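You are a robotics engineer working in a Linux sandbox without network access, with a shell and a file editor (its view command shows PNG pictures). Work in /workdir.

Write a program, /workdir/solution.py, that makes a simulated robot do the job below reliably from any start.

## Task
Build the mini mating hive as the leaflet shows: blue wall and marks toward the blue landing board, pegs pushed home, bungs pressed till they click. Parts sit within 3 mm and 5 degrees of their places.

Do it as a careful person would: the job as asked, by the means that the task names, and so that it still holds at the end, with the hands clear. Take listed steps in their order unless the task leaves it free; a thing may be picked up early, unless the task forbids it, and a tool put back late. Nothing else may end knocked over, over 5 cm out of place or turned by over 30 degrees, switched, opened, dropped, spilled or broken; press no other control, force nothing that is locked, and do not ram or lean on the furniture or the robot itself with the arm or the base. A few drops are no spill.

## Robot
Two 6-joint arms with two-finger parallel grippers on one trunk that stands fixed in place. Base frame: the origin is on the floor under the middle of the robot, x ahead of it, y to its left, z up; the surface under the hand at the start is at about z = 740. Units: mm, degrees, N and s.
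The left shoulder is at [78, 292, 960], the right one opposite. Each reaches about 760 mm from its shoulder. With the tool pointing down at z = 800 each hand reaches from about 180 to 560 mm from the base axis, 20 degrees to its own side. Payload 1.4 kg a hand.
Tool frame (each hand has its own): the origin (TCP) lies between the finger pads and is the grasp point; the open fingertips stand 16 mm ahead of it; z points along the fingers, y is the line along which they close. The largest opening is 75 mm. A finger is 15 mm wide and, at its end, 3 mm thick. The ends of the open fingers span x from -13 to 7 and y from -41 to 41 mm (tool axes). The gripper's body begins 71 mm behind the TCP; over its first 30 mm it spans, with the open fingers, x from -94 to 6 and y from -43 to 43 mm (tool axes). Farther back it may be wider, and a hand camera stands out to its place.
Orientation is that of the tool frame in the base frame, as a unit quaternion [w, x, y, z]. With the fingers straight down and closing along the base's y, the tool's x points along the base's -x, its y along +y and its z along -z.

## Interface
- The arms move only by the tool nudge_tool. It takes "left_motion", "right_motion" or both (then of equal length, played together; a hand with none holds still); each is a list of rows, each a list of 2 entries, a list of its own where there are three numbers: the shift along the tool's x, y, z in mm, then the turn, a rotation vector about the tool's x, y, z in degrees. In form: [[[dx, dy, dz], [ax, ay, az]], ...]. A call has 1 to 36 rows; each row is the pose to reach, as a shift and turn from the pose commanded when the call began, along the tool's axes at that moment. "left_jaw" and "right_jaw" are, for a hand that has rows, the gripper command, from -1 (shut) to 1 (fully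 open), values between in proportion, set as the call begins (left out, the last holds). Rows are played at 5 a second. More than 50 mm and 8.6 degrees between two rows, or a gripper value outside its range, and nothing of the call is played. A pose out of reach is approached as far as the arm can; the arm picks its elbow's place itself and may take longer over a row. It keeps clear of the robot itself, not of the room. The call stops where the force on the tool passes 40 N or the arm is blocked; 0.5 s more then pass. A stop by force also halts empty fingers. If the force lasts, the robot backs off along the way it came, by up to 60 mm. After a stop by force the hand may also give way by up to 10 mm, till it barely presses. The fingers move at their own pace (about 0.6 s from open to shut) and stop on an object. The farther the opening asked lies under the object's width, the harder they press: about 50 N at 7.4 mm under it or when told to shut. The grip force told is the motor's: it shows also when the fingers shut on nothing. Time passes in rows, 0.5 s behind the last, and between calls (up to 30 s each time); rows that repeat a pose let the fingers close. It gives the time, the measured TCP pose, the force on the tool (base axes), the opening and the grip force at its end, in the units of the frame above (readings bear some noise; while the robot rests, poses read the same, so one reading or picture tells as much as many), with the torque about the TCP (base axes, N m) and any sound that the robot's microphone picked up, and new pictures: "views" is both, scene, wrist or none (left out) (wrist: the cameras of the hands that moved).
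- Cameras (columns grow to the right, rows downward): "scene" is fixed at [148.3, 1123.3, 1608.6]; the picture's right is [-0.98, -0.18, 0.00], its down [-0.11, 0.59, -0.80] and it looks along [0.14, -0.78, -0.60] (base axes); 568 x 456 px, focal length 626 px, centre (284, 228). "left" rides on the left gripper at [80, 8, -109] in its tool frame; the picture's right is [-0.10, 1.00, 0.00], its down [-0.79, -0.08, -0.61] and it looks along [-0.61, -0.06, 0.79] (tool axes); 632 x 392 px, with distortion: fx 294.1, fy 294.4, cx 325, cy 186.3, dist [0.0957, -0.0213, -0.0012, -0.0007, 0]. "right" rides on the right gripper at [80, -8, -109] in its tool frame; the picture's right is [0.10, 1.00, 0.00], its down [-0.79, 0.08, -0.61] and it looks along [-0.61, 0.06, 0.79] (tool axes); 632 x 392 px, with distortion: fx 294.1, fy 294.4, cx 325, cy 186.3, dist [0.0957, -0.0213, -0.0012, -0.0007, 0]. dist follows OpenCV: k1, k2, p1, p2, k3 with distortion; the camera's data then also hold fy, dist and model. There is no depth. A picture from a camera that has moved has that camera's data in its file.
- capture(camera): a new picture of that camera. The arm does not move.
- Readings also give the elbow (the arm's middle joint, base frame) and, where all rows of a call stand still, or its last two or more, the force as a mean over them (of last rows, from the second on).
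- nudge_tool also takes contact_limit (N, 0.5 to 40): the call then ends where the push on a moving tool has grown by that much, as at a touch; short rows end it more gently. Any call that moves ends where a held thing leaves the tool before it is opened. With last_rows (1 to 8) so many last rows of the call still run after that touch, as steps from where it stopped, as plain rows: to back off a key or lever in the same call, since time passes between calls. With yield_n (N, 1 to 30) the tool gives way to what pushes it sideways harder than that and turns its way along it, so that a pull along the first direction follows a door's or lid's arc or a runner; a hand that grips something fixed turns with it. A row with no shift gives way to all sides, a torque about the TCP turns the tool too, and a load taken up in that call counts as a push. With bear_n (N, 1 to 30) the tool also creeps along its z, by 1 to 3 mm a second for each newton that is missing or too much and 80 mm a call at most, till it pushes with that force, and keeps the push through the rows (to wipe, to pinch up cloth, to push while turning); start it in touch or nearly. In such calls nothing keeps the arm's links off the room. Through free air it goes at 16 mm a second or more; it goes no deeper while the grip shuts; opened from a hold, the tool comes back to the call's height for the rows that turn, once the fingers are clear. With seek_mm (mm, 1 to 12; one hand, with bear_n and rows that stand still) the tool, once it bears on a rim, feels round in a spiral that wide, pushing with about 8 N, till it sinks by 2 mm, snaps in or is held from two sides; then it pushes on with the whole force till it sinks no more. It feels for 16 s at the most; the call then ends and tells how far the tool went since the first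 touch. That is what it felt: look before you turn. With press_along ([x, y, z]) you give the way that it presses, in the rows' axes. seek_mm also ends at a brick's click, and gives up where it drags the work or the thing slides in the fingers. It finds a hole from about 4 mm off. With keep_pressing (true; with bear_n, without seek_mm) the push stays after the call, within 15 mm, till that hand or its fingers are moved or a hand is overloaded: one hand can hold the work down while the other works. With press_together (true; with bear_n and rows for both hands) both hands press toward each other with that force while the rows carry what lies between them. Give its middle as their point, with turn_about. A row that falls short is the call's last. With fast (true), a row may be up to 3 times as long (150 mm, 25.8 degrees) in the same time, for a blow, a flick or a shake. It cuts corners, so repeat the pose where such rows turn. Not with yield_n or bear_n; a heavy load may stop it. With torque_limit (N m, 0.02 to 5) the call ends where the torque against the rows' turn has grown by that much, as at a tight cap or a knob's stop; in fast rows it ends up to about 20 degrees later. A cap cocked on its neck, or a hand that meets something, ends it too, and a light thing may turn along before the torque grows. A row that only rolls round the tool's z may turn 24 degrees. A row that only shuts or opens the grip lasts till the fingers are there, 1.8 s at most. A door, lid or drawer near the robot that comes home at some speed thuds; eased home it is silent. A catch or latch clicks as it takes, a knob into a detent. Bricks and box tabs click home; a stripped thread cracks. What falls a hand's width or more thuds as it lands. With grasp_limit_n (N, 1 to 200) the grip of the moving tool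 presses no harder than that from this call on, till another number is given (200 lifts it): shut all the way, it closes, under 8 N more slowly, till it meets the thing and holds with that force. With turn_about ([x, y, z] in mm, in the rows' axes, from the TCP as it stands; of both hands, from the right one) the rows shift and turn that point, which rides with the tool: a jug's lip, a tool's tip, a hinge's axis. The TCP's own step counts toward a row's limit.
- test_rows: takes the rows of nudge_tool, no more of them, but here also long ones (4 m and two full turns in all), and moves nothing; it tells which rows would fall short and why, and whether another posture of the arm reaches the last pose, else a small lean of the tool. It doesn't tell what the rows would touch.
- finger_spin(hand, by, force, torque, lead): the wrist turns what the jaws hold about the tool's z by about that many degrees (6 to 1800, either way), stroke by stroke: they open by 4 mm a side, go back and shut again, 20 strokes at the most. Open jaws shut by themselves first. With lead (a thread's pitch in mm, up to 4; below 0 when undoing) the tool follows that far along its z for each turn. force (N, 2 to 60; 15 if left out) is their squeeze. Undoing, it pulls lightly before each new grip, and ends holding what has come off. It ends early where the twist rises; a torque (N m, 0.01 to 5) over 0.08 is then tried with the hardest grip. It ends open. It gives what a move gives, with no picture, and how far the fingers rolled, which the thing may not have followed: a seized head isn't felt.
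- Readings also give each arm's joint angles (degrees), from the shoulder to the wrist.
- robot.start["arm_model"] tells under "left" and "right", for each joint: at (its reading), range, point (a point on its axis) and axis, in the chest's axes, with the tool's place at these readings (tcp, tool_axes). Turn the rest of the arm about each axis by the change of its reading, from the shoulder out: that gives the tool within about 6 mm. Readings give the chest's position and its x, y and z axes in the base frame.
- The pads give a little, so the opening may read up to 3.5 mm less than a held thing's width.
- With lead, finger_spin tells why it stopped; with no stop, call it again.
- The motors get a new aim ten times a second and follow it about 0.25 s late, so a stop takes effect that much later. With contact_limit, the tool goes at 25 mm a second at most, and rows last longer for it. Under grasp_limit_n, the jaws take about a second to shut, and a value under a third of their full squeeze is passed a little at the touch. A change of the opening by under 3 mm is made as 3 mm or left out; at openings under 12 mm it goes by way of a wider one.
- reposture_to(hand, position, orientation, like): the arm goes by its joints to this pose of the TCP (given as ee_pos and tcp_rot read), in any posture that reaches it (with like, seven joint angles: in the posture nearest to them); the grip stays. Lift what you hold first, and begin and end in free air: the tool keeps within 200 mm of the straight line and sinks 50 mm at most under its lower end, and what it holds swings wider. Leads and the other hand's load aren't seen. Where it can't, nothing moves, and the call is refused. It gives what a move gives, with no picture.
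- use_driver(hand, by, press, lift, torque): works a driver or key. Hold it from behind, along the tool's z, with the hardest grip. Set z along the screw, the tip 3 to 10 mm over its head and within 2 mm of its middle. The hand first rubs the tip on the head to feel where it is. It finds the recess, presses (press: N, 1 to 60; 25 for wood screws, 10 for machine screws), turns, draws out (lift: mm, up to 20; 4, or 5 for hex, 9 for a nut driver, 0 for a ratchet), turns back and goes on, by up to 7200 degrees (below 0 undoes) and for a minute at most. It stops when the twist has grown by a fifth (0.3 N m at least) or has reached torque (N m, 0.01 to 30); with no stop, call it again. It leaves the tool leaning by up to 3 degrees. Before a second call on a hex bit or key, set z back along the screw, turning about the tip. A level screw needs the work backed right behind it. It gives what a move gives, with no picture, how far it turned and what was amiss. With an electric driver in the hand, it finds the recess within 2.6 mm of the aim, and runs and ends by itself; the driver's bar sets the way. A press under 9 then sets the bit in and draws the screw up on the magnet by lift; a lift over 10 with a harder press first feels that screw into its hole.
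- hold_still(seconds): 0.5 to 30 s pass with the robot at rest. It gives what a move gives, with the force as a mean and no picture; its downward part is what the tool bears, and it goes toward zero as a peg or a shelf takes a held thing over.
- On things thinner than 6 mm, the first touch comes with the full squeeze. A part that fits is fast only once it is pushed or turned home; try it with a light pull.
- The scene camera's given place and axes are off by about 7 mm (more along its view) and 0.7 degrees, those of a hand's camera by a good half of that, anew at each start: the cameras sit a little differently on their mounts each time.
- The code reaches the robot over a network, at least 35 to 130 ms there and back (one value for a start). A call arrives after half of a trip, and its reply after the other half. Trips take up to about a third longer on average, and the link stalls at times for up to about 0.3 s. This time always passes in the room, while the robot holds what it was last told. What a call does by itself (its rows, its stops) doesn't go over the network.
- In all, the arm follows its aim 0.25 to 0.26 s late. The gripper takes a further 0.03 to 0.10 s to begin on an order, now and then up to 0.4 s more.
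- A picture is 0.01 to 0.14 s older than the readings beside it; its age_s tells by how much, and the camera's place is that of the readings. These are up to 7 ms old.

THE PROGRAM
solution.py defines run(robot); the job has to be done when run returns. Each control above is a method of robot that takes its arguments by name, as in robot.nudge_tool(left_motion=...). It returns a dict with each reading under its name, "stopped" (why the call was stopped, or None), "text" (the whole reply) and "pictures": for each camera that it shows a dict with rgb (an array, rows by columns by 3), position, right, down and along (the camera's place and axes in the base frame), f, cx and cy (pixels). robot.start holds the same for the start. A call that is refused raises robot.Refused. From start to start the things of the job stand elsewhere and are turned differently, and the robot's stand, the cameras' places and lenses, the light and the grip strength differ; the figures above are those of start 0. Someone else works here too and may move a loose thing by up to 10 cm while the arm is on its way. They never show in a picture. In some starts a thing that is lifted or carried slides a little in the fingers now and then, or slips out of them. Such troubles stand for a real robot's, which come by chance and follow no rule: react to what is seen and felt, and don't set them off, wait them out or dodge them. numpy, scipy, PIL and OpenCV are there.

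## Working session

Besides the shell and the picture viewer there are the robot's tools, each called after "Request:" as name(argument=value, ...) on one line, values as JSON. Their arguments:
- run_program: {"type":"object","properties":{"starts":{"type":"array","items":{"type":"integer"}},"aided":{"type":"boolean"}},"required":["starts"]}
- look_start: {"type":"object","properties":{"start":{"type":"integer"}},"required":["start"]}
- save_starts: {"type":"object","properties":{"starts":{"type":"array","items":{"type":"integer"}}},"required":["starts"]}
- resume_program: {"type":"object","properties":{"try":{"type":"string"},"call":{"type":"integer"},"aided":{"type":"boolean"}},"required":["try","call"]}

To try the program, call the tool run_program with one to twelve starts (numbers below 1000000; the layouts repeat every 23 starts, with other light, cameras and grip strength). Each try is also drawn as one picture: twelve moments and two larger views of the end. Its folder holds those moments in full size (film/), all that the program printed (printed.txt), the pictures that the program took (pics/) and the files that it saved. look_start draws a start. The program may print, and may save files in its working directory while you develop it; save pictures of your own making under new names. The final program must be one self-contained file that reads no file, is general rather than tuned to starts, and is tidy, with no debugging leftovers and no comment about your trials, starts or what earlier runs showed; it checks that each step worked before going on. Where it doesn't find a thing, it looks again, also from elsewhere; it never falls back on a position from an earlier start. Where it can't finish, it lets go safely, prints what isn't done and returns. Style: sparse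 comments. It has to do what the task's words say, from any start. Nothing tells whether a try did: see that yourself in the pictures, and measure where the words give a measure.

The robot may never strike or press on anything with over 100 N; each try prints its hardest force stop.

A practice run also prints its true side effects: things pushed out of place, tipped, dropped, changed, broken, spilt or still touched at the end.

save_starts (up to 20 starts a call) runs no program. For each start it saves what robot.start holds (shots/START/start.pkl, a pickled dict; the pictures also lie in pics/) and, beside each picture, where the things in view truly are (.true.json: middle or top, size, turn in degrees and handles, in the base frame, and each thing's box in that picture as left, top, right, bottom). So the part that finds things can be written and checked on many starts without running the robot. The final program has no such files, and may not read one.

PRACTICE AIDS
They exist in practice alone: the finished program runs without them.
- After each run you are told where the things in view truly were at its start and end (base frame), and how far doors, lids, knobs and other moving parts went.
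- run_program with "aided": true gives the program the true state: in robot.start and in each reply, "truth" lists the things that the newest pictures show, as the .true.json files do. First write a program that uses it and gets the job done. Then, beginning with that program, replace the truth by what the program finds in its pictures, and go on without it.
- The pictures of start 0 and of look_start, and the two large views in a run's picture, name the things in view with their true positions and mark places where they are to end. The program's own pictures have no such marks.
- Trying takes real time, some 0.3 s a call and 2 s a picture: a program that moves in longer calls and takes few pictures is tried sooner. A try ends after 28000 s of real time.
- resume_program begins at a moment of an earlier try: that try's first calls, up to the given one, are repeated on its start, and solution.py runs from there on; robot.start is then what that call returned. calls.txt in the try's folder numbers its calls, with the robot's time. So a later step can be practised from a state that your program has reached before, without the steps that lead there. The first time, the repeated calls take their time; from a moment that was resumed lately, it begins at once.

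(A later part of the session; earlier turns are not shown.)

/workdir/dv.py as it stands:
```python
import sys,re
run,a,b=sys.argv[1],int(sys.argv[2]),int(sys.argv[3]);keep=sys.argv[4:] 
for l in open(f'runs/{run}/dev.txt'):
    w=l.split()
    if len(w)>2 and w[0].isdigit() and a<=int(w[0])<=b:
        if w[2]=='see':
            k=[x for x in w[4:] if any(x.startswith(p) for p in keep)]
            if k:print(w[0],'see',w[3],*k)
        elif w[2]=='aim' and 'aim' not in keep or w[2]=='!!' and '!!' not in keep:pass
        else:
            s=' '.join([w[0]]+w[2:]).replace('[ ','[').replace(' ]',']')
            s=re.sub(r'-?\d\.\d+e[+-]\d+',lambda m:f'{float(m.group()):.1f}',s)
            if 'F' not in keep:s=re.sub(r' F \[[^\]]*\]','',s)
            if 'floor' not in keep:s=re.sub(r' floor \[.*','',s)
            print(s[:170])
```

```bash
cd /workdir && for s in 0 1 3 4 5 6 7 8; do echo "== $s"; awk '/pick lid/{f=1} /DONE lid/{f=0} f' runs/023_start$s/dev.txt | grep -E "ENTER|lowered|pressed|deviation|  q |pick" | sed -E 's/ F \[.*//; s/ +/ /g; s/ENTER lid 20 try//' | cut -d' ' -f2,4- | tail -9; done; cat pv.py
```

```text
== 0
796 q left [ 66. 65. 47. 48. 83. -102.]
798 lowered 0.8 [2.6 0.1 0.8] [-0.2 -0.4 0.2]
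813 pick lid right seat 0.7 lean 0 w 15.0 [ 6. 0. 25. 178. 0. -23.]
824 q right [ 48. 46. 52. 66. 78. -40.]
835  0 no 20.9 [-2.9 0.1 18.8] [-0. 1. -0.1]
849  1 ok 16.9 [-0.1 1. 16.1] [ 0.4 0.1 -0.1]
850 lowered 1.1 [-0.9 1.3 0.1] [ 0.3 0.3 -0. ]
851 lowered 1.0 [-1. 1.4 -0. ] [ 0.3 0.3 -0. ]
855 deviation [0.9 0.6] [-0.8 0.2 0.1 0.1 -0. -0.6] 0.0
== 1
602  1 no 20.4 [-0.7 0.2 20. ] [ 0.2 -0.1 -0.1]
613  2 no 20.9 [-0.5 1.4 20.2] [ 0.2 -0.2 -0.1]
625  3 no 19.8 [-1.9 1. 17.7] [ 0.3 0.8 -0.1]
635  4 no 20.1 [-1.3 -0.2 18.4] [0.2 0.6 0.1]
643  5 no 19.9 [-1.3 0.5 17.8] [ 0.3 0.7 -0. ]
647 q left [ 16. 31. 79. 70. 84. 103.]
659  0 ok 15.0 [ 1.9 0.5 14.7] [-0.2 -0. 0. ]
660 lowered 0.5 [0.3 0.5 0.3] [ 0.1 -0.1 0.1]
664 deviation [1.1 0.2] [ 0. 1.1 0.1 0.2 -0. 0. ] 0.0
== 3
634 pick lid left seat 0.5 lean 0 w 15.0 [ -1. 0. 25. 0. 180. 0.]
644 q left [ 39. 38. 68. 74. 90. -49.]
652  0 no 20.8 [-2. 1.2 19.6] [ 0.7 0.1 -0. ]
661  1 no 21.6 [-1.5 1.4 19.9] [1.1 0.1 0.1]
669  2 no 21.2 [-1.5 -0.1 19.9] [ 0.9 0.1 -0. ]
678  3 ok 14.9 [ 1.6 0.4 14.2] [ 0.1 -0.3 0.2]
679 lowered 1.3 [0.3 0.5 0.8] [ 0.3 -0.1 0.2]
680 lowered 1.1 [0.7 0.9 0.3] [ 0.3 -0.2 0.1]
684 deviation [0.7 0.3] [-0.4 0.7 -0.1 0.2 -0.1 0.1] 0.0
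== 4
587 q left [ 34. 48. 50. 71. 77. -58.]
596  0 no 20.5 [ 2.4 0.7 18.2] [ 0.2 -0.9 0.1]
614  1 no 21.3 [ 1.8 -1.1 19.2] [ 0.1 -0.9 -0. ]
625  2 no 21.0 [ 1.9 0.6 18.5] [-0.1 -1.1 -0.1]
639  3 no 20.7 [-1.9 -0. 19.7] [0.3 0.3 0.1]
650  4 no 20.7 [-1.1 0. 19.6] [ 0.5 -0.2 -0.2]
660  5 ok 12.3 [-1.3 -0.7 12.2] [-0. 0. -0.2]
661 lowered 0.6 [-0. -0.7 0.3] [-0. -0.1 -0.1]
665 deviation [1.5 0.3] [ 1.2 0.9 0.3 0.1 -0.2 0.2] 0.0
== 5
599  0 no 21.9 [ 3.6 0.3 19.4] [ 0.4 -0.9 -0.3]
614  1 no 21.7 [ 2.4 -0.8 18.9] [-0.1 -1.2 -0.3]
625  2 no 21.7 [ 2.8 0. 19.2] [ 0.1 -1.1 -0.1]
634  3 ok 13.9 [ 0.2 -0.8 13.2] [0.1 0.3 0.1]
635 lowered 10.5 [4.3 0.7 5.8] [-0.2 -2.1 -0.5]
636 lowered 5.6 [3.2 0.8 1.9] [-0.1 -1.7 -0.2]
637 pressed 4 5.2 [3.6 1. 1.3] [-0.1 -1.8 -0.2]
638 pressed 8 2.6 [ 3.1 0.2 -1.3] [-0.3 -1.6 -0.2]
642 deviation [0.9 0.2] [ 0.7 0.6 0.3 -0.1 -0. 0.2] 0.0
== 6
569  2 no 20.7 [-1.8 -0.7 19.4] [ 0.5 0.3 -0.3]
580  3 no 21.9 [ 2.1 1.5 19.4] [ 0.8 -0.6 -0. ]
590  4 no 20.1 [ 1.7 -0. 18.4] [ 0.3 -0.6 0.1]
598  5 no 20.2 [ 1.8 0.6 18.5] [ 0.1 -0.8 0. ]
602 q left [ 35. 46. 53. 78. 89. -53.]
610  0 no 20.8 [-2.6 -1. 19.4] [ 0.5 0.3 -0.1]
618  1 ok 12.1 [-1.2 -0. 12. ] [ 0.1 -0. -0.2]
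619 lowered 0.2 [-0.2 -0.2 -0.2] [ 0.1 -0.1 -0. ]
623 deviation [0.6 0.3] [-0.5 0.1 -0.1 0.3 -0.2 0. ] 0.0
== 7
688  0 no 21.2 [ 2.1 -0.1 19.2] [ 0.1 -0.8 -0.7]
706  1 no 22.6 [ 0.8 -0.2 20.9] [ 0.6 -0.4 -0.8]
734  2 no 21.6 [ 0.6 -0.8 20.4] [ 0.6 -0.2 -0.9]
757  3 no 21.4 [-2.5 0. 20.4] [ 0.5 -0.2 -0.5]
793  4 no 22.6 [-1.9 2.8 20.8] [ 0.8 -0.4 -0.4]
828  5 no 22.0 [-2.1 0.3 20.8] [ 0.5 -0.3 -0.5]
832 q left [ 24. 50. 52. 71. 75. 117.]
844  0 no 22.0 [ 1.6 0.1 19.3] [ 0.4 -1. -0.6]
875  1 no 22.2 [ 1.5 -0.6 18. ] [-0.7 -1.5 -0.6]
== 8
764 pick lid left seat 0.8 lean 0 w 15.0 [ 0. 0. 25. 178. 0. 23.]
773 q left [ 19. 51. 49. 76. 77. 104.]
783  0 no 22.8 [ 2.2 0.4 20.3] [ 0.4 -0.9 0.1]
# pv.py RUN call:cam[:x0,y0,x1,y1] ... -> v/a.png
exec(open('dev2.py').read())
run=sys.argv[1];L={o['n']:o for o in log2(run)};ims=[]
for a in sys.argv[2:]:
    w=a.split(':');n=int(w[0]);cam={'l':'left','r':'right','s':'scene'}[w[1]]
    while cam not in L[n]['pictures']:n-=1
    im=pic(run,L[n],cam);im=im['rgb'] if isinstance(im,dict) else im;im=im[:,:,::-1]
    if len(w)>2:x0,y0,x1,y1=map(int,w[2].split(','));im=im[y0:y1,x0:x1]
    s=min(760/im.shape[1],480/im.shape[0]);im=cv2.resize(im,None,fx=s,fy=s,interpolation=cv2.INTER_CUBIC);cv2.putText(im,f'{n}{w[1]}',(5,20),0,.7,(0,255,255),2)
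    ims.append(np.pad(im,((0,480-im.shape[0]),(0,760-im.shape[1]),(0,0))))
if len(ims)>1 and len(ims)%2:ims.append(ims[0]*0)
cv2.imwrite('v/a.png',ims[0] if len(ims)==1 else np.vstack([np.hstack(ims[r:r+2]) for r in range(0,len(ims),2)]))
```

```bash
cd /workdir && rm -f v/a.png; python pv.py 023_start0 538:r 538:l 598:r 598:l
```

```text
(no output)
```

View /workdir/v/a.png

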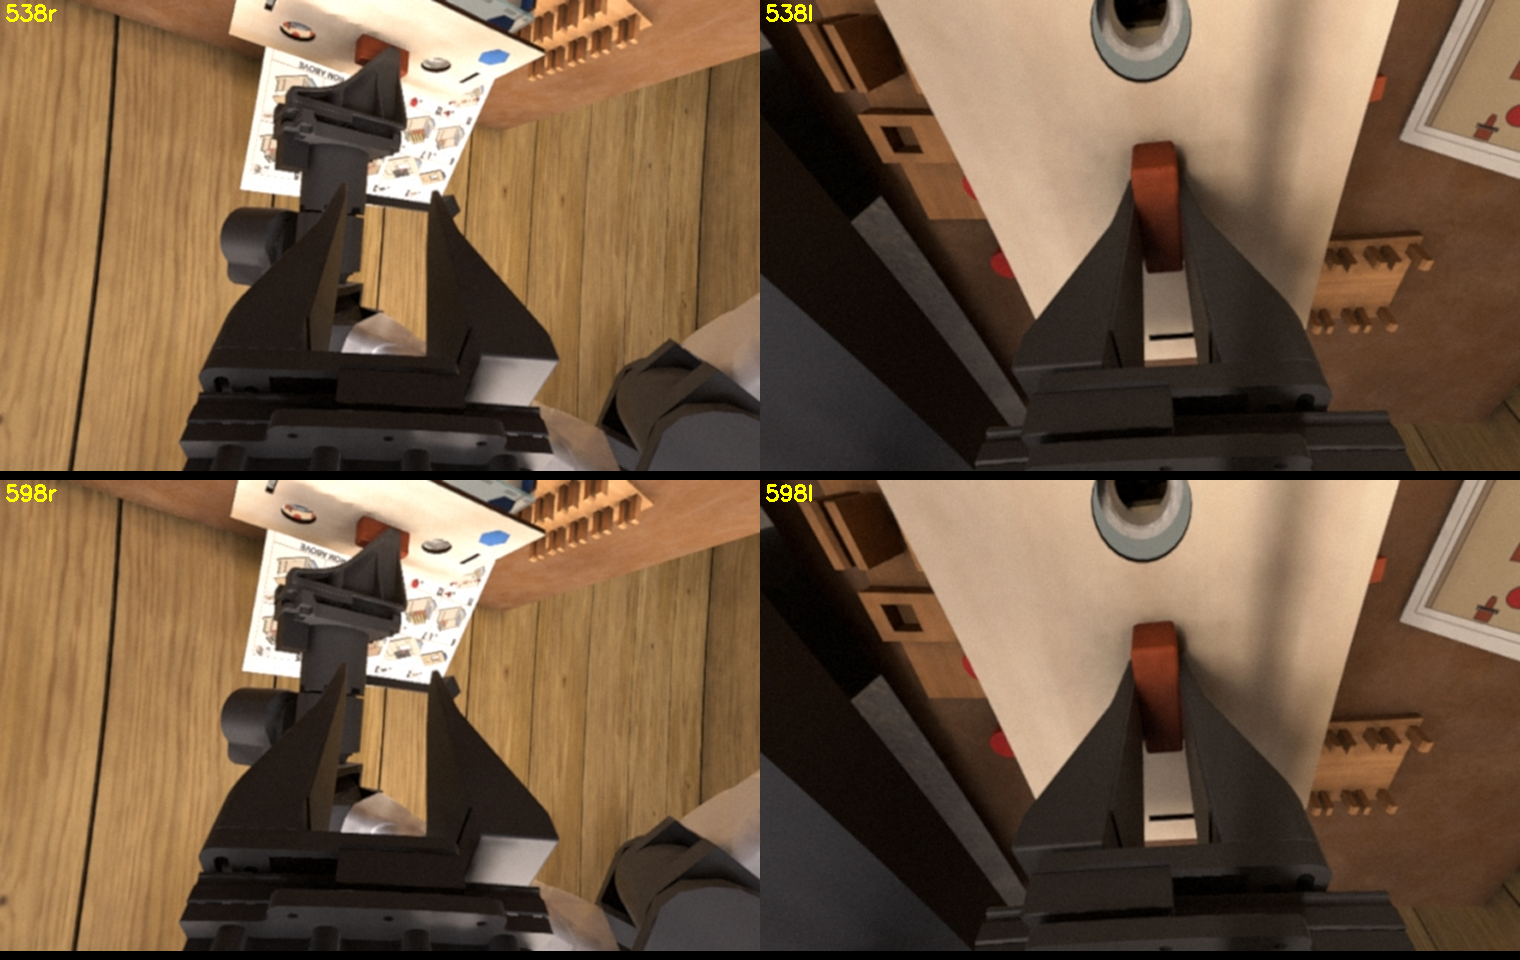

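```bash
cd /workdir && python dv.py 023_start5 719 800 bun cov lid | cut -c1-110 | grep -v "in hand"; rm -f v/a.png; python pv.py 023_start5 775:r 775:l 738:r 738:l
```

```text
719 see r lid:74/245 cov:84/75
719 DONE peg
719 CHECKPOINT 18 cpu 131 rss 294
719 pick bung left seat 1.7 lean 0 w 33.0 [7. 9. 22. 153. 78. -20.]
722 see l bun16:79/57 bun17:61/66
724 see l bun16:71/34 bun17:56/57
725 at grasp [-2.1 0.6 -4.5 -0.5 0.1 -0.1] 50.0
727 at grasp [-0.3 1.6 -1.6 -0.3 -0.2 -0.2] 50.0
728 at grasp [1.1 -1. 0.7 0.2 0.2 -0.2] 50.0
729 width 31.2 33.0 55.1
731 see l bun16:45/64 bun17:74/84
731 see l bun16:47/62 bun17:76/84
731 move bung left seat 0.2
732 q left [30. 46. 53. 70. 95. 31.]
734 see rl lid:86/600 cov:76/120 bun16:71/92
736 see rl lid:83/421 cov:65/83 bun16:62/66
736 line 16.1 [-0.7 -0.5 16.1] [-0.2 0.2 -0.]
737 ENTER bung 12 try 0 no 10.4 [-0.3 -0.7 10.3] [0.3 -0.2 -0.]
740 see rl lid:83/422 cov:71/90 bun16:69/65
740 line 17.1 [-3.4 0. 17.] [0.3 0. 0.2]
742 see rl lid:84/417 cov:62/84 bun16:65/65
742 line 14.6 [-2.3 0.2 14.6] [0.4 -0.2 -0.]
743 land 12.4 [-2.4 -0. 12.3] [0.2 -0.1 -0.]
744 sweep [1. 0.] 0.6 9.9 [0.4 -0.7 9.8] [-0.2 -0.8 -0.2]
745 sweep [1. 0.] 0.6 9.6 [1. -0.6 9.4] [-0.2 -0.9 -0.2]
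746 sweep [1. 0.] 1.1 9.4 [1.2 -0.9 9.3] [-0.3 -1. -0.2]
747 sweep [1. 0.] 1.6 9.1 [1.4 -0.7 9.] [-0.3 -1. -0.2]
748 sweep [1. 0.] 2.1 9.3 [2.2 -0.6 9.1] [-0.4 -1.2 -0.2]
749 ENTER bung 12 try 1 ok 8.8 [1.1 -0.3 8.8] [0.1 -0.2 -0.2]
750 lowered 5.8 [1. 0.2 5.7] [0.2 -0.2 -0.1]
751 lowered 5.0 [1.1 0.6 4.9] [0.3 -0.2 -0.1]
752 pressed 4 903.4 [-6.7, 3.3, 3.7] False
753 pressed 8 903.0 [-4.3, 1.6, 8.0] False
754 pressed 12 902.0 [-3.8, 1.7, 12.2] False
755 pressed 16 896.9 [-3.7, 2.2, 15.1] True
759 see rl lid:86/599 cov:100/48 bun16:85/96
759 deviation [0.9 0.8] [0.3 -0.8 0. -0.5 0.9 -144.] 3
759 DONE bung
759 CHECKPOINT 19 cpu 134 rss 294
759 pick bung right seat 1.6 lean 0 w 33.0 [7. -9. 22. -153. 78. 20.]
762 see r lid:57/107 cov:27/22 bun17:96/57
764 see r lid:61/54 cov:8/12 bun17:100/32
765 at grasp [-0.4 0.5 0.6 -0.1 -0.3 0.1] 55.0
766 width 31.4 33.0 56.0
768 see r lid:58/129 cov:18/34 bun17:68/60
768 move bung right seat 0.3
769 q right [27. 49. 46. 69. 88. -11.]
771 see lr lid:86/489 cov:61/84 bun16:91/65 bun17:69/83
773 see lr lid:85/327 cov:40/55 bun16:91/34 bun17:63/68
773 line 16.3 [-0.3 0.7 16.2] [0.2 0.1 0.]
774 ENTER bung 12 try 0 no 10.3 [-0.3 0. 10.2] [0.4 0.3 0.1]
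777 see lr lid:87/313 cov:56/52 bun16:91/32 bun17:63/68
777 line 16.9 [2.6 -0.2 16.9] [0.1 0.1 -0.1]
778 land 12.5 [2.8 -0.6 12.5] [-0.3 -0.1 -0.1]
779 sweep [-1. -0.] 0.6 10.4 [-0.5 -0.6 10.3] [-0.6 0.6 0.1]
780 sweep [-1. -0.] 0.6 10.2 [-1.1 -0.8 10.] [-0.6 0.8 0.1]
781 sweep [-1. -0.] 1.1 9.8 [-1.4 -0.9 9.6] [-0.7 0.8 0.1]
782 sweep [-1. -0.] 1.6 9.9 [-3.1 -0.8 9.7] [-0.7 1.3 0.2]
783 ENTER bung 12 try 1 no 10.7 [-1.6 -0.6 10.7] [0.4 0.4 0.1]
786 see lr lid:87/447 cov:29/48 bun16:94/48 bun17:60/81
786 see lr lid:86/491 cov:31/49 bun16:91/64 bun17:58/81
786 line 14.2 [1. -3.2 14.2] [-0. 0. 0.2]
790 see lr lid:81/345 cov:47/43 bun16:82/38 bun17:65/68
790 line 15.1 [0.4 -2.8 15.] [0.4 0.2 -0.]
791 land 12.6 [0.6 -3.6 12.6] [0. 0.1 -0.1]
792 sweep [0. 1.] 0.6 11.1 [0.1 0.6 11.] [0.8 0.1 -0.2]
793 sweep [0. 1.] 0.6 10.2 [0.3 0.9 10.1] [0.8 -0. -0.2]
794 sweep [0. 1.] 1.1 9.4 [0.2 1. 9.3] [0.8 -0. -0.3]
795 sweep [0. 1.] 1.6 9.4 [0.3 1.4 9.3] [0.8 -0.1 -0.3]
796 sweep [0. 1.] 2.1 9.3 [0.4 1.7 9.2] [0.9 -0.1 -0.3]
797 ENTER bung 12 try 2 no 9.8 [0.1 1.2 9.7] [0.6 0.2 0.1]
800 see lr lid:87/314 cov:38/55 bun16:93/41 bun17:59/66
800 see lr lid:86/488 cov:37/70 bun16:94/67 bun17:59/87
800 line 16.6 [-0.6 1.2 16.6] [0.4 0.2 -0.]
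```

```bash
cd /workdir && python dv.py 023_start3 299 446 cup lad | cut -c1-100 | grep -v "in hand\|at grasp" | awk 'NR<50 || NR>118'
```

```text
299 see rl cup:80/84
299 deviation [0.4 0.2] [0. 0.3 -0. -0.1 -0. -0.1] 0.0
299 DONE partition
299 CHECKPOINT 6 cpu 101 rss 293
299 pick cup right seat 4.9 lean 0 w 2.6000000000000014 [-40. -3. 100. -110. 110. 30.]
301 see r cup:87/201
303 see r cup:80/215
305 width 2.0 2.6000000000000014 53.0
307 see r cup:70/243
307 move cup right seat 3.0
309 q right [48. 3. 102. 37. 80. -40.]
311 see lr cup:73/374 lad:75/8
313 see lr cup:73/245
313 line 151.1 [0.4 -0.8 141.5] [13.8 -0. -0.2]
316 see lr cup:69/327
316 line 153.5 [-1.8 1. 143.1] [14.6 0.9 0.]
318 see lr cup:74/254
318 line 152.4 [0.3 -0.2 142.2] [14.4 0.5 -0.]
319 ENTER cup 128 try 0 ok 120.8 [1.1 0.3 111.] [14.1 -0.3 -0.1]
321 see lr cup:80/229 lad:75/8
321 line 130.2 [-1.4 0.6 120.3] [14.2 0.2 0.1]
323 see lr cup:80/233 lad:88/8
323 line 129.7 [-1.4 1.4 119.6] [14.4 0.4 -0.]
324 ENTER cup 105 try 0 ok 99.7 [0.3 1.3 89.6] [14.4 -0. -0.2]
326 see lr cup:84/135
326 line 10.1 [-0.7 0.3 10.] [-0. 0.2 0.2]
328 see lr cup:88/129
328 line 9.8 [-2.7 2.4 9.3] [0.4 0.6 0.2]
330 see lr cup:80/136 lad:33/9
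330 line 8.9 [0.1 2. 8.7] [0.3 0.1 -0.2]
332 ENTER cup 5 try 0 no 4.4 [-1.6 -0.1 4.3] [-0.1 0.2 0.1]
335 see lr cup:86/132 lad:30/10
335 line 9.8 [-0. -0.8 9.6] [0.3 0. -0.]
337 see lr cup:86/126 lad:30/10
337 line 8.9 [-2.7 -2.5 8.6] [0.1 0.7 0.2]
339 see lr cup:79/136 lad:30/10
339 line 8.8 [-0.7 -0.9 8.5] [0.4 0.3 -0.1]
340 land 4.8 [0.8 -1.9 4.8] [-0. -0. -0.1]
341 sweep [0. 1.] 0.6 4.7 [1.3 -1.4 4.6] [0.1 -0.1 -0.2]
342 sweep [0. 1.] 1.1 4.9 [2.6 0.9 4.4] [0.5 -0.4 -0.4]
343 sweep [0. 1.] 1.1 5.1 [3. 1.8 4.5] [0.7 -0.5 -0.4]
344 sweep [0. 1.] 1.6 5.0 [3.3 2.1 4.3] [0.7 -0.6 -0.4]
345 ENTER cup 5 try 1 no 4.6 [1.1 1.3 4.3] [0.4 -0. -0.3]
348 see lr cup:76/127 lad:22/9
348 line 8.9 [1. -0.6 8.6] [-0.2 0.6 -0.1]
351 see lr cup:74/130 lad:22/9
351 line 9.8 [1.2 2.7 9.4] [0.5 0.3 0.2]
354 see lr cup:79/136 lad:50/10
354 line 9.7 [1.3 2.3 9.3] [0.4 0.2 0.]
435 TROUBLE Mislaid('the ladder is not where it was thought to be')
435 find ladder
445 see rrll cup:90/309 lad:69/194
445 search ladder 0.68 True [399. -8. 754.] [0. -0. 0.]
445 moved by [0.3 0.3]
445 deviation [2.3 0.1] [2.2 -0.8 0.4 0. -0. 0.1] 0.0
445 DONE ladder
445 CHECKPOINT 8 cpu 113 rss 293
445 pick frame right seat 2.6 lean 0 w 18.0 [29. 0. 82. 166. 0. -69.]
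```

```bash
cd /workdir && for s in 0 1 3 4 5 6 7 8 10; do echo "== $s"; awk '/pick cup/{f=1} /DONE ladder/{f=0} f' runs/023_start$s/dev.txt | grep -E "ENTER cup 5 |ENTER ladder 95|lowered|pressed|deviation|  q |moved" | sed -E 's/ F \[.*//; s/ +/ /g; s/ENTER cup 5 try/c/; s/ENTER ladder 95 try/l/; s/\[ /[/g; s/ \]/]/g' | cut -d' ' -f4- | awk '{printf "%s | ", $0}' | cut -c1-900; echo; done
```

```text
== 0
q right [55. 23. 74. 70. 100. -34.] | c 0 ok -0.4 [0.2 -0.7 -0.5] [-0.1 -0.1 -0.] | deviation [1.1 0.3] [-0.6 -0.4 -0.6 0.2 0.5 -179.9] 0.0 | q right [44. 28. 63. 74. 98. 45.] | l 0 ok 88.0 [-0.6 -0.4 87.9] [-0.1 0.1 0.1] | lowered 2.2 [-0.4 0.3 2.1] [0.2 -0.1 0.2] | lowered 2.1 [-0.8 0.7 1.9] [0.3 -0.1 0.2] | pressed 4 2.1 [-1.2 1. 1.8] [0.4 -0. 0.2] | pressed 8 1.4 [-1. 0.3 1.2] [0.2 -0. 0.2] | moved by [0.6 0.4] | deviation [0.9 0.8] [1. -0.6 0.5 1. -0. -179.6] 0.0 | 

== 1
q left [44. 22. 78. 70. 94. -49.] | c 0 ok -0.0 [0.4 0.3 -0.1] [-0.1 0. -0.] | deviation [0.3 0.4] [-1.0e-01 1.0e-01 -0.0e+00 6.0e-01 2.0e-01 1.8e+02] 0.0 | q right [49. 48. 32. 81. 115. 51.] | l 0 ok 88.4 [0.2 -0.5 88.3] [0. 0.1 0.] | lowered 2.3 [-0.7 0.4 2.] [0.4 0.3 -0.] | lowered 2.5 [-1. 1.2 2.1] [0.5 0.3 -0.] | pressed 4 2.4 [-1.2 1.3 2.] [0.5 0.4 0.1] | pressed 8 1.3 [-1.3 0.4 1.] [0.3 0.3 0.2] | deviation [1.5 0.3] [1. 0.6 0.2 -0.1 0.3 0.] 0.0 | 

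== 3
q right [48. 3. 102. 37. 80. -40.] | c 0 no 4.4 [-1.6 -0.1 4.3] [-0.1 0.2 0.1] | c 1 no 4.6 [1.1 1.3 4.3] [0.4 -0. -0.3] | c 2 no 4.2 [-1.3 -0.7 3.9] [-0.4 0.3 -0.6] | c 3 no 3.9 [0.7 0.4 3.8] [0.1 -0.1 -0.2] | c 4 no 4.0 [-0.7 -0.3 3.9] [-0.2 -0.1 -0.4] | c 5 no 4.4 [-0.8 -0.1 4.1] [-0.2 0.5 -0.2] | q right [48. 2. 103. 37. 80. -41.] | c 0 ok -0.5 [0. 0.2 -0.5] [0. 0.1 0.1] | deviation [0.6 0.2] [0.3 -0.1 -0.4 0.1 0.1 0.2] 0.0 | q right [45. 29. 61. 73. 100. 45.] | l 0 ok 87.8 [-1.3 -1. 87.6] [-0.2 0.2 -0.] | lowered 2.3 [0.3 0. 2.] [0.4 -0. -0.1] | lowered 2.0 [-0.3 0.2 1.7] [0.4 0.1 0.1] | pressed 4 2.0 [-1. 0.1 1.7] [0.4 0.2 0.2] | pressed 8 1.1 [-0.4 -1. 1.] [0.2 0.1 0.3] | moved by [0.3 0.3] | deviation [2.3 0.1] [2.2 -0.8 0.4 0. -0. 0.1] 0.0 | 

== 4
q right [42. 29. 68. 73. 97. -46.] | c 0 ok 0.1 [-0.2 0.2 0.1] [0. 0.2 -0.] | deviation [0.3 0.4] [-0.000e+00 -3.000e-01 2.000e-01 1.000e-01 0.000e+00 1.796e+02] 0.0 | q right [35. 24. 74. 57. 106. 34.] | l 0 ok 87.9 [0.8 -0.7 87.8] [0.2 0.1 0.1] | lowered 3.1 [-0.6 0.9 2.8] [0.4 -0.2 -0.] | lowered 2.7 [-1.5 1.9 2.3] [0.6 -0.2 0.3] | pressed 4 2.7 [-2.1 2. 2.4] [0.6 -0.1 0.3] | pressed 8 1.9 [-2. 1.4 1.6] [0.4 -0.1 0.4] | deviation [1.1 0.4] [2.000e-01 8.000e-01 1.000e-01 -0.000e+00 -6.000e-01 -1.798e+02] 0.0 | 

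== 5
q right [36. 17. 83. 59. 86. -58.] | c 0 no 3.8 [-2. -0.6 3.7] [-0. 0.3 0.] | c 1 no 5.9 [-0.3 7. 5.] [1.1 0.1 -0.1] | c 2 ok 0.3 [-2.2 0. 0.2] [0.2 0. 0.1] | deviation [0.7 0.3] [1.0e-01 3.0e-01 -4.0e-01 -2.0e-01 -4.0e-01 -1.8e+02] 0.0 | q right [31. 40. 46. 81. 98. 27.] | l 0 ok 88.4 [0.8 -0.7 88.3] [-0.1 -0.1 -0.1] | lowered 2.6 [-1.9 -0.1 2.3] [0.3 0.3 0.] | lowered 2.3 [-1.6 0. 2.] [0.3 0.2 0.1] | pressed 4 2.3 [-1.7 0.4 2.] [0.4 0.3 0.1] | pressed 8 1.8 [-1.7 0.3 1.5] [0.4 0.2 0.1] | moved by [0.3 0.4] | moved by [0.7 0.1] | deviation [2.3 0.2] [1.2 1.8 1. 0.1 -0.1 0.1] 0.0 | 

== 6
q right [40. 39. 45. 72. 88. -53.] | c 0 no 5.6 [-1.3 1.1 5.] [0.7 0.4 -0.] | c 1 ok 0.3 [-0.3 2.6 0.2] [0.2 0.1 0.] | deviation [1. 0.3] [0.5 0.3 -0.7 -0.2 -0.3 -179.9] 0.0 | moved by [1. 0.4] | q right [44. 30. 62. 62. 111. 39.] | l 0 ok 88.8 [-0.5 0.2 88.7] [-0. -0.1 0.1] | lowered 2.6 [-1.5 -1.1 2.6] [-0. 0.1 0.] | lowered 2.4 [-1.9 0.1 2.3] [0.2 0.2 0.2] | pressed 4 2.4 [-2.6 0.5 2.2] [0.2 0.3 0.2] | pressed 8 1.3 [-2.6 -0.6 1.3] [0. 0.3 0.3] | deviation [2.3 0.7] [1. 1.4 0.3 -0.5 0.4 0.1] 0.0 | 

== 7
q right [31. 28. 68. 65. 80. -66.] | c 0 no 4.5 [0.8 -0.3 4.4] [-0. -0.2 -0.] | c 1 no 4.7 [-1.1 6.1 3.8] [1.1 0.3 -0.] | c 2 no 5.0 [2.8 -0.5 4.8] [0.2 -0.3 -0.1] | c 3 no 4.4 [-1.1 2. 3.8] [0.8 0.3 0.1] | c 4 ok 0.6 [-0.3 0.7 0.4] [0.2 0. -0.1] | deviation [0.7 0.3] [-2.000e-01 -3.000e-01 -5.000e-01 -1.000e-01 -4.000e-01 1.798e+02] 0.0 | moved by [0.6 0.6] | moved by [0.2 0.6] | q right [32. 22. 84. 33. 108. 19.] | l 0 ok 88.2 [-1.3 0.5 88.] [0.3 0.1 0.1] | lowered 3.5 [-1.8 2.7 3.] [0.6 0.3 -0.] | lowered 3.6 [-1.4 3.6 3.] [0.8 0.2 0.] | pressed 4 3.0 [-1.2 3.3 2.5] [0.8 0.1 0.1] | pressed 8 2.3 [-1.1 2.4 2.] [0.5 0. 0.1] | deviation [2. 0.6] [0.9 1. 0.9 -0.8 -0.4 -179.9] 0.0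 | 

== 8
q left [41. 37. 54. 69. 87. -55.] | c 0 ok 0.2 [0.2 -0.2 0.1] [0.1 -0. 0.1] | deviation [0.6 0.2] [-0.2 0.2 -0.5 0.2 0.3 180.] 0.0 | moved by [1.1 0.1] | q right [41. 29. 73. 42. 118. 35.] | l 0 ok 86.5 [1.2 -1.5 86.2] [-0.4 -0.2 0.1] | lowered 1.8 [-1. 1.4 1.5] [0.4 0. -0.3] | lowered 1.6 [-1.7 2.3 1.3] [0.6 0. 0.1] | pressed 4 1.4 [-1.5 2.2 1.] [0.5 -0.1 0.1] | deviation [3. 2.4] [-1.8 1.1 2.7 -0.2 2.4 0.1] 0.0 | q right [37. 45. 39. 73. 106. 38.] | l 0 ok 87.8 [-0.6 0.6 87.8] [-0. 0. -0.] | lowered 2.3 [-1. 1.5 2.] [0.5 0. -0.1] | lowered 2.2 [-1.4 2. 1.8] [0.5 0. 0.2] | pressed 4 1.9 [-1.4 2. 1.5] [0.6 0. 0.2] | pressed 8 0.7 [-1. 1.1 0.5] [0.4 -0.1 0.3] | deviation [2.4 0.8] [0.8 1.5 0.9 -0.2 0.8 0.] 0.0 | 

== 10
q right [39. 13. 89. 59. 86. -53.] | c 0 no 4.5 [0.6 0.6 4.4] [0.1 -0.1 -0.5] | c 1 no 4.6 [-1.8 9.7 3.4] [1.5 0.4 0.2] | c 2 no 5.2 [-3.2 0.9 4.9] [-0.1 0.5 -0.2] | c 3 no 4.7 [-0.4 1.1 4.6] [0.1 -0.2 -0.2] | c 4 no 5.0 [0.5 0.9 4.7] [0.5 0.1 -0.3] | c 5 ok -0.0 [-0.5 0.7 -0.2] [0.1 0.3 0.4] | deviation [1. 0.3] [0.7 -0.3 -0.3 -0.3 0.3 -179.9] 0.0 | moved by [0.6 0.3] | q right [33. 32. 58. 78. 98. 31.] | l 0 ok 88.0 [0. -0.3 87.9] [-0.2 -0. 0.2] | lowered 2.3 [-0.4 -0.3 2.3] [-0. 0. 0.2] | lowered 2.3 [-0.1 0.2 2.3] [0. -0.1 0.2] | pressed 4 2.2 [-0.3 0.3 2.2] [0. -0. 0.2] | pressed 8 1.9 [-0.1 0. 1.8] [-0. -0.1 0.2] | deviation [4. 6.5] [-1. -1.3 1.1 3.8 1.7 -174.1] 0.0 | moved by [0.8 1.2] | deviation [1. 0.3] [-0.000e+00 -7.000e-01 7.000e-01 -1.000e-01 0.000e+00 -1.797e+02] 0.0 | 
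```

```bash
cd /workdir; ls; ls src; wc -l src/*.py; cat mk.sh
```

```text
A.pkl
__pycache__
an1.py
an2.py
an3.py
an4.py
an5.py
an6.py
an7.py
an8.py
best.py
cal.pkl
cat.py
cmp2.py
dbg1.py
dbg2.py
det.py
det2.py
dev.py
dev2.py
dev3.py
dry.py
dv.py
dyn.py
dyn2.py
ed.py
f1.py
f2.py
f3.py
fr.py
fr2.py
fr3.py
fr4.py
g1.py
g2.py
g3.py
g4.py
g5.py
g6.py
g7.py
jl.py
k0.py
m1.py
m10.py
m2.py
m3.py
m4.py
m5.py
m6.py
m7.py
m8.py
m9.py
mk.sh
mont.py
old
ov.py
pics
pnp.pkl
pv.py
q.py
rep.py
runs
sc.py
sf.py
shots
sm.py
small.py
solution.py
src
start0
sv.py
up.py
v
a_geom.py
b_shape.py
c_param.py
c_parts.py
d_view.py
e_world.py
exp.py
f_find.py
g_space.py
h_hand.py
i_site.py
j_route.py
k_fit.py
kin.py
l_job.py
t1.py
t10.py
t11.py
t12.py
t13.py
t14.py
t2.py
t3.py
t4.py
t5.py
t6.py
t7.py
t8.py
t9.py
vis0.py
z_log.py
   172 src/a_geom.py
   132 src/b_shape.py
   107 src/c_param.py
   142 src/c_parts.py
   162 src/d_view.py
   248 src/e_world.py
    37 src/exp.py
   305 src/f_find.py
   191 src/g_space.py
   209 src/h_hand.py
   248 src/i_site.py
   212 src/j_route.py
   185 src/k_fit.py
    38 src/kin.py
   309 src/l_job.py
    29 src/t1.py
    51 src/t10.py
    29 src/t11.py
    47 src/t12.py
    32 src/t13.py
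    42 src/t14.py
    32 src/t2.py
    25 src/t3.py
    46 src/t4.py
    19 src/t5.py
    25 src/t6.py
    18 src/t7.py
    27 src/t8.py
    17 src/t9.py
   101 src/vis0.py
    84 src/z_log.py
  3321 total
#!/bin/bash
cd /workdir; cat src/a_geom.py src/b_shape.py src/c_parts.py src/d_view.py src/e_world.py src/f_find.py src/g_space.py src/h_hand.py $(ls src/[i-m]_*.py 2>/dev/null) src/z_log.py src/$1.py > solution.py; python3 -m py_compile solution.py
```

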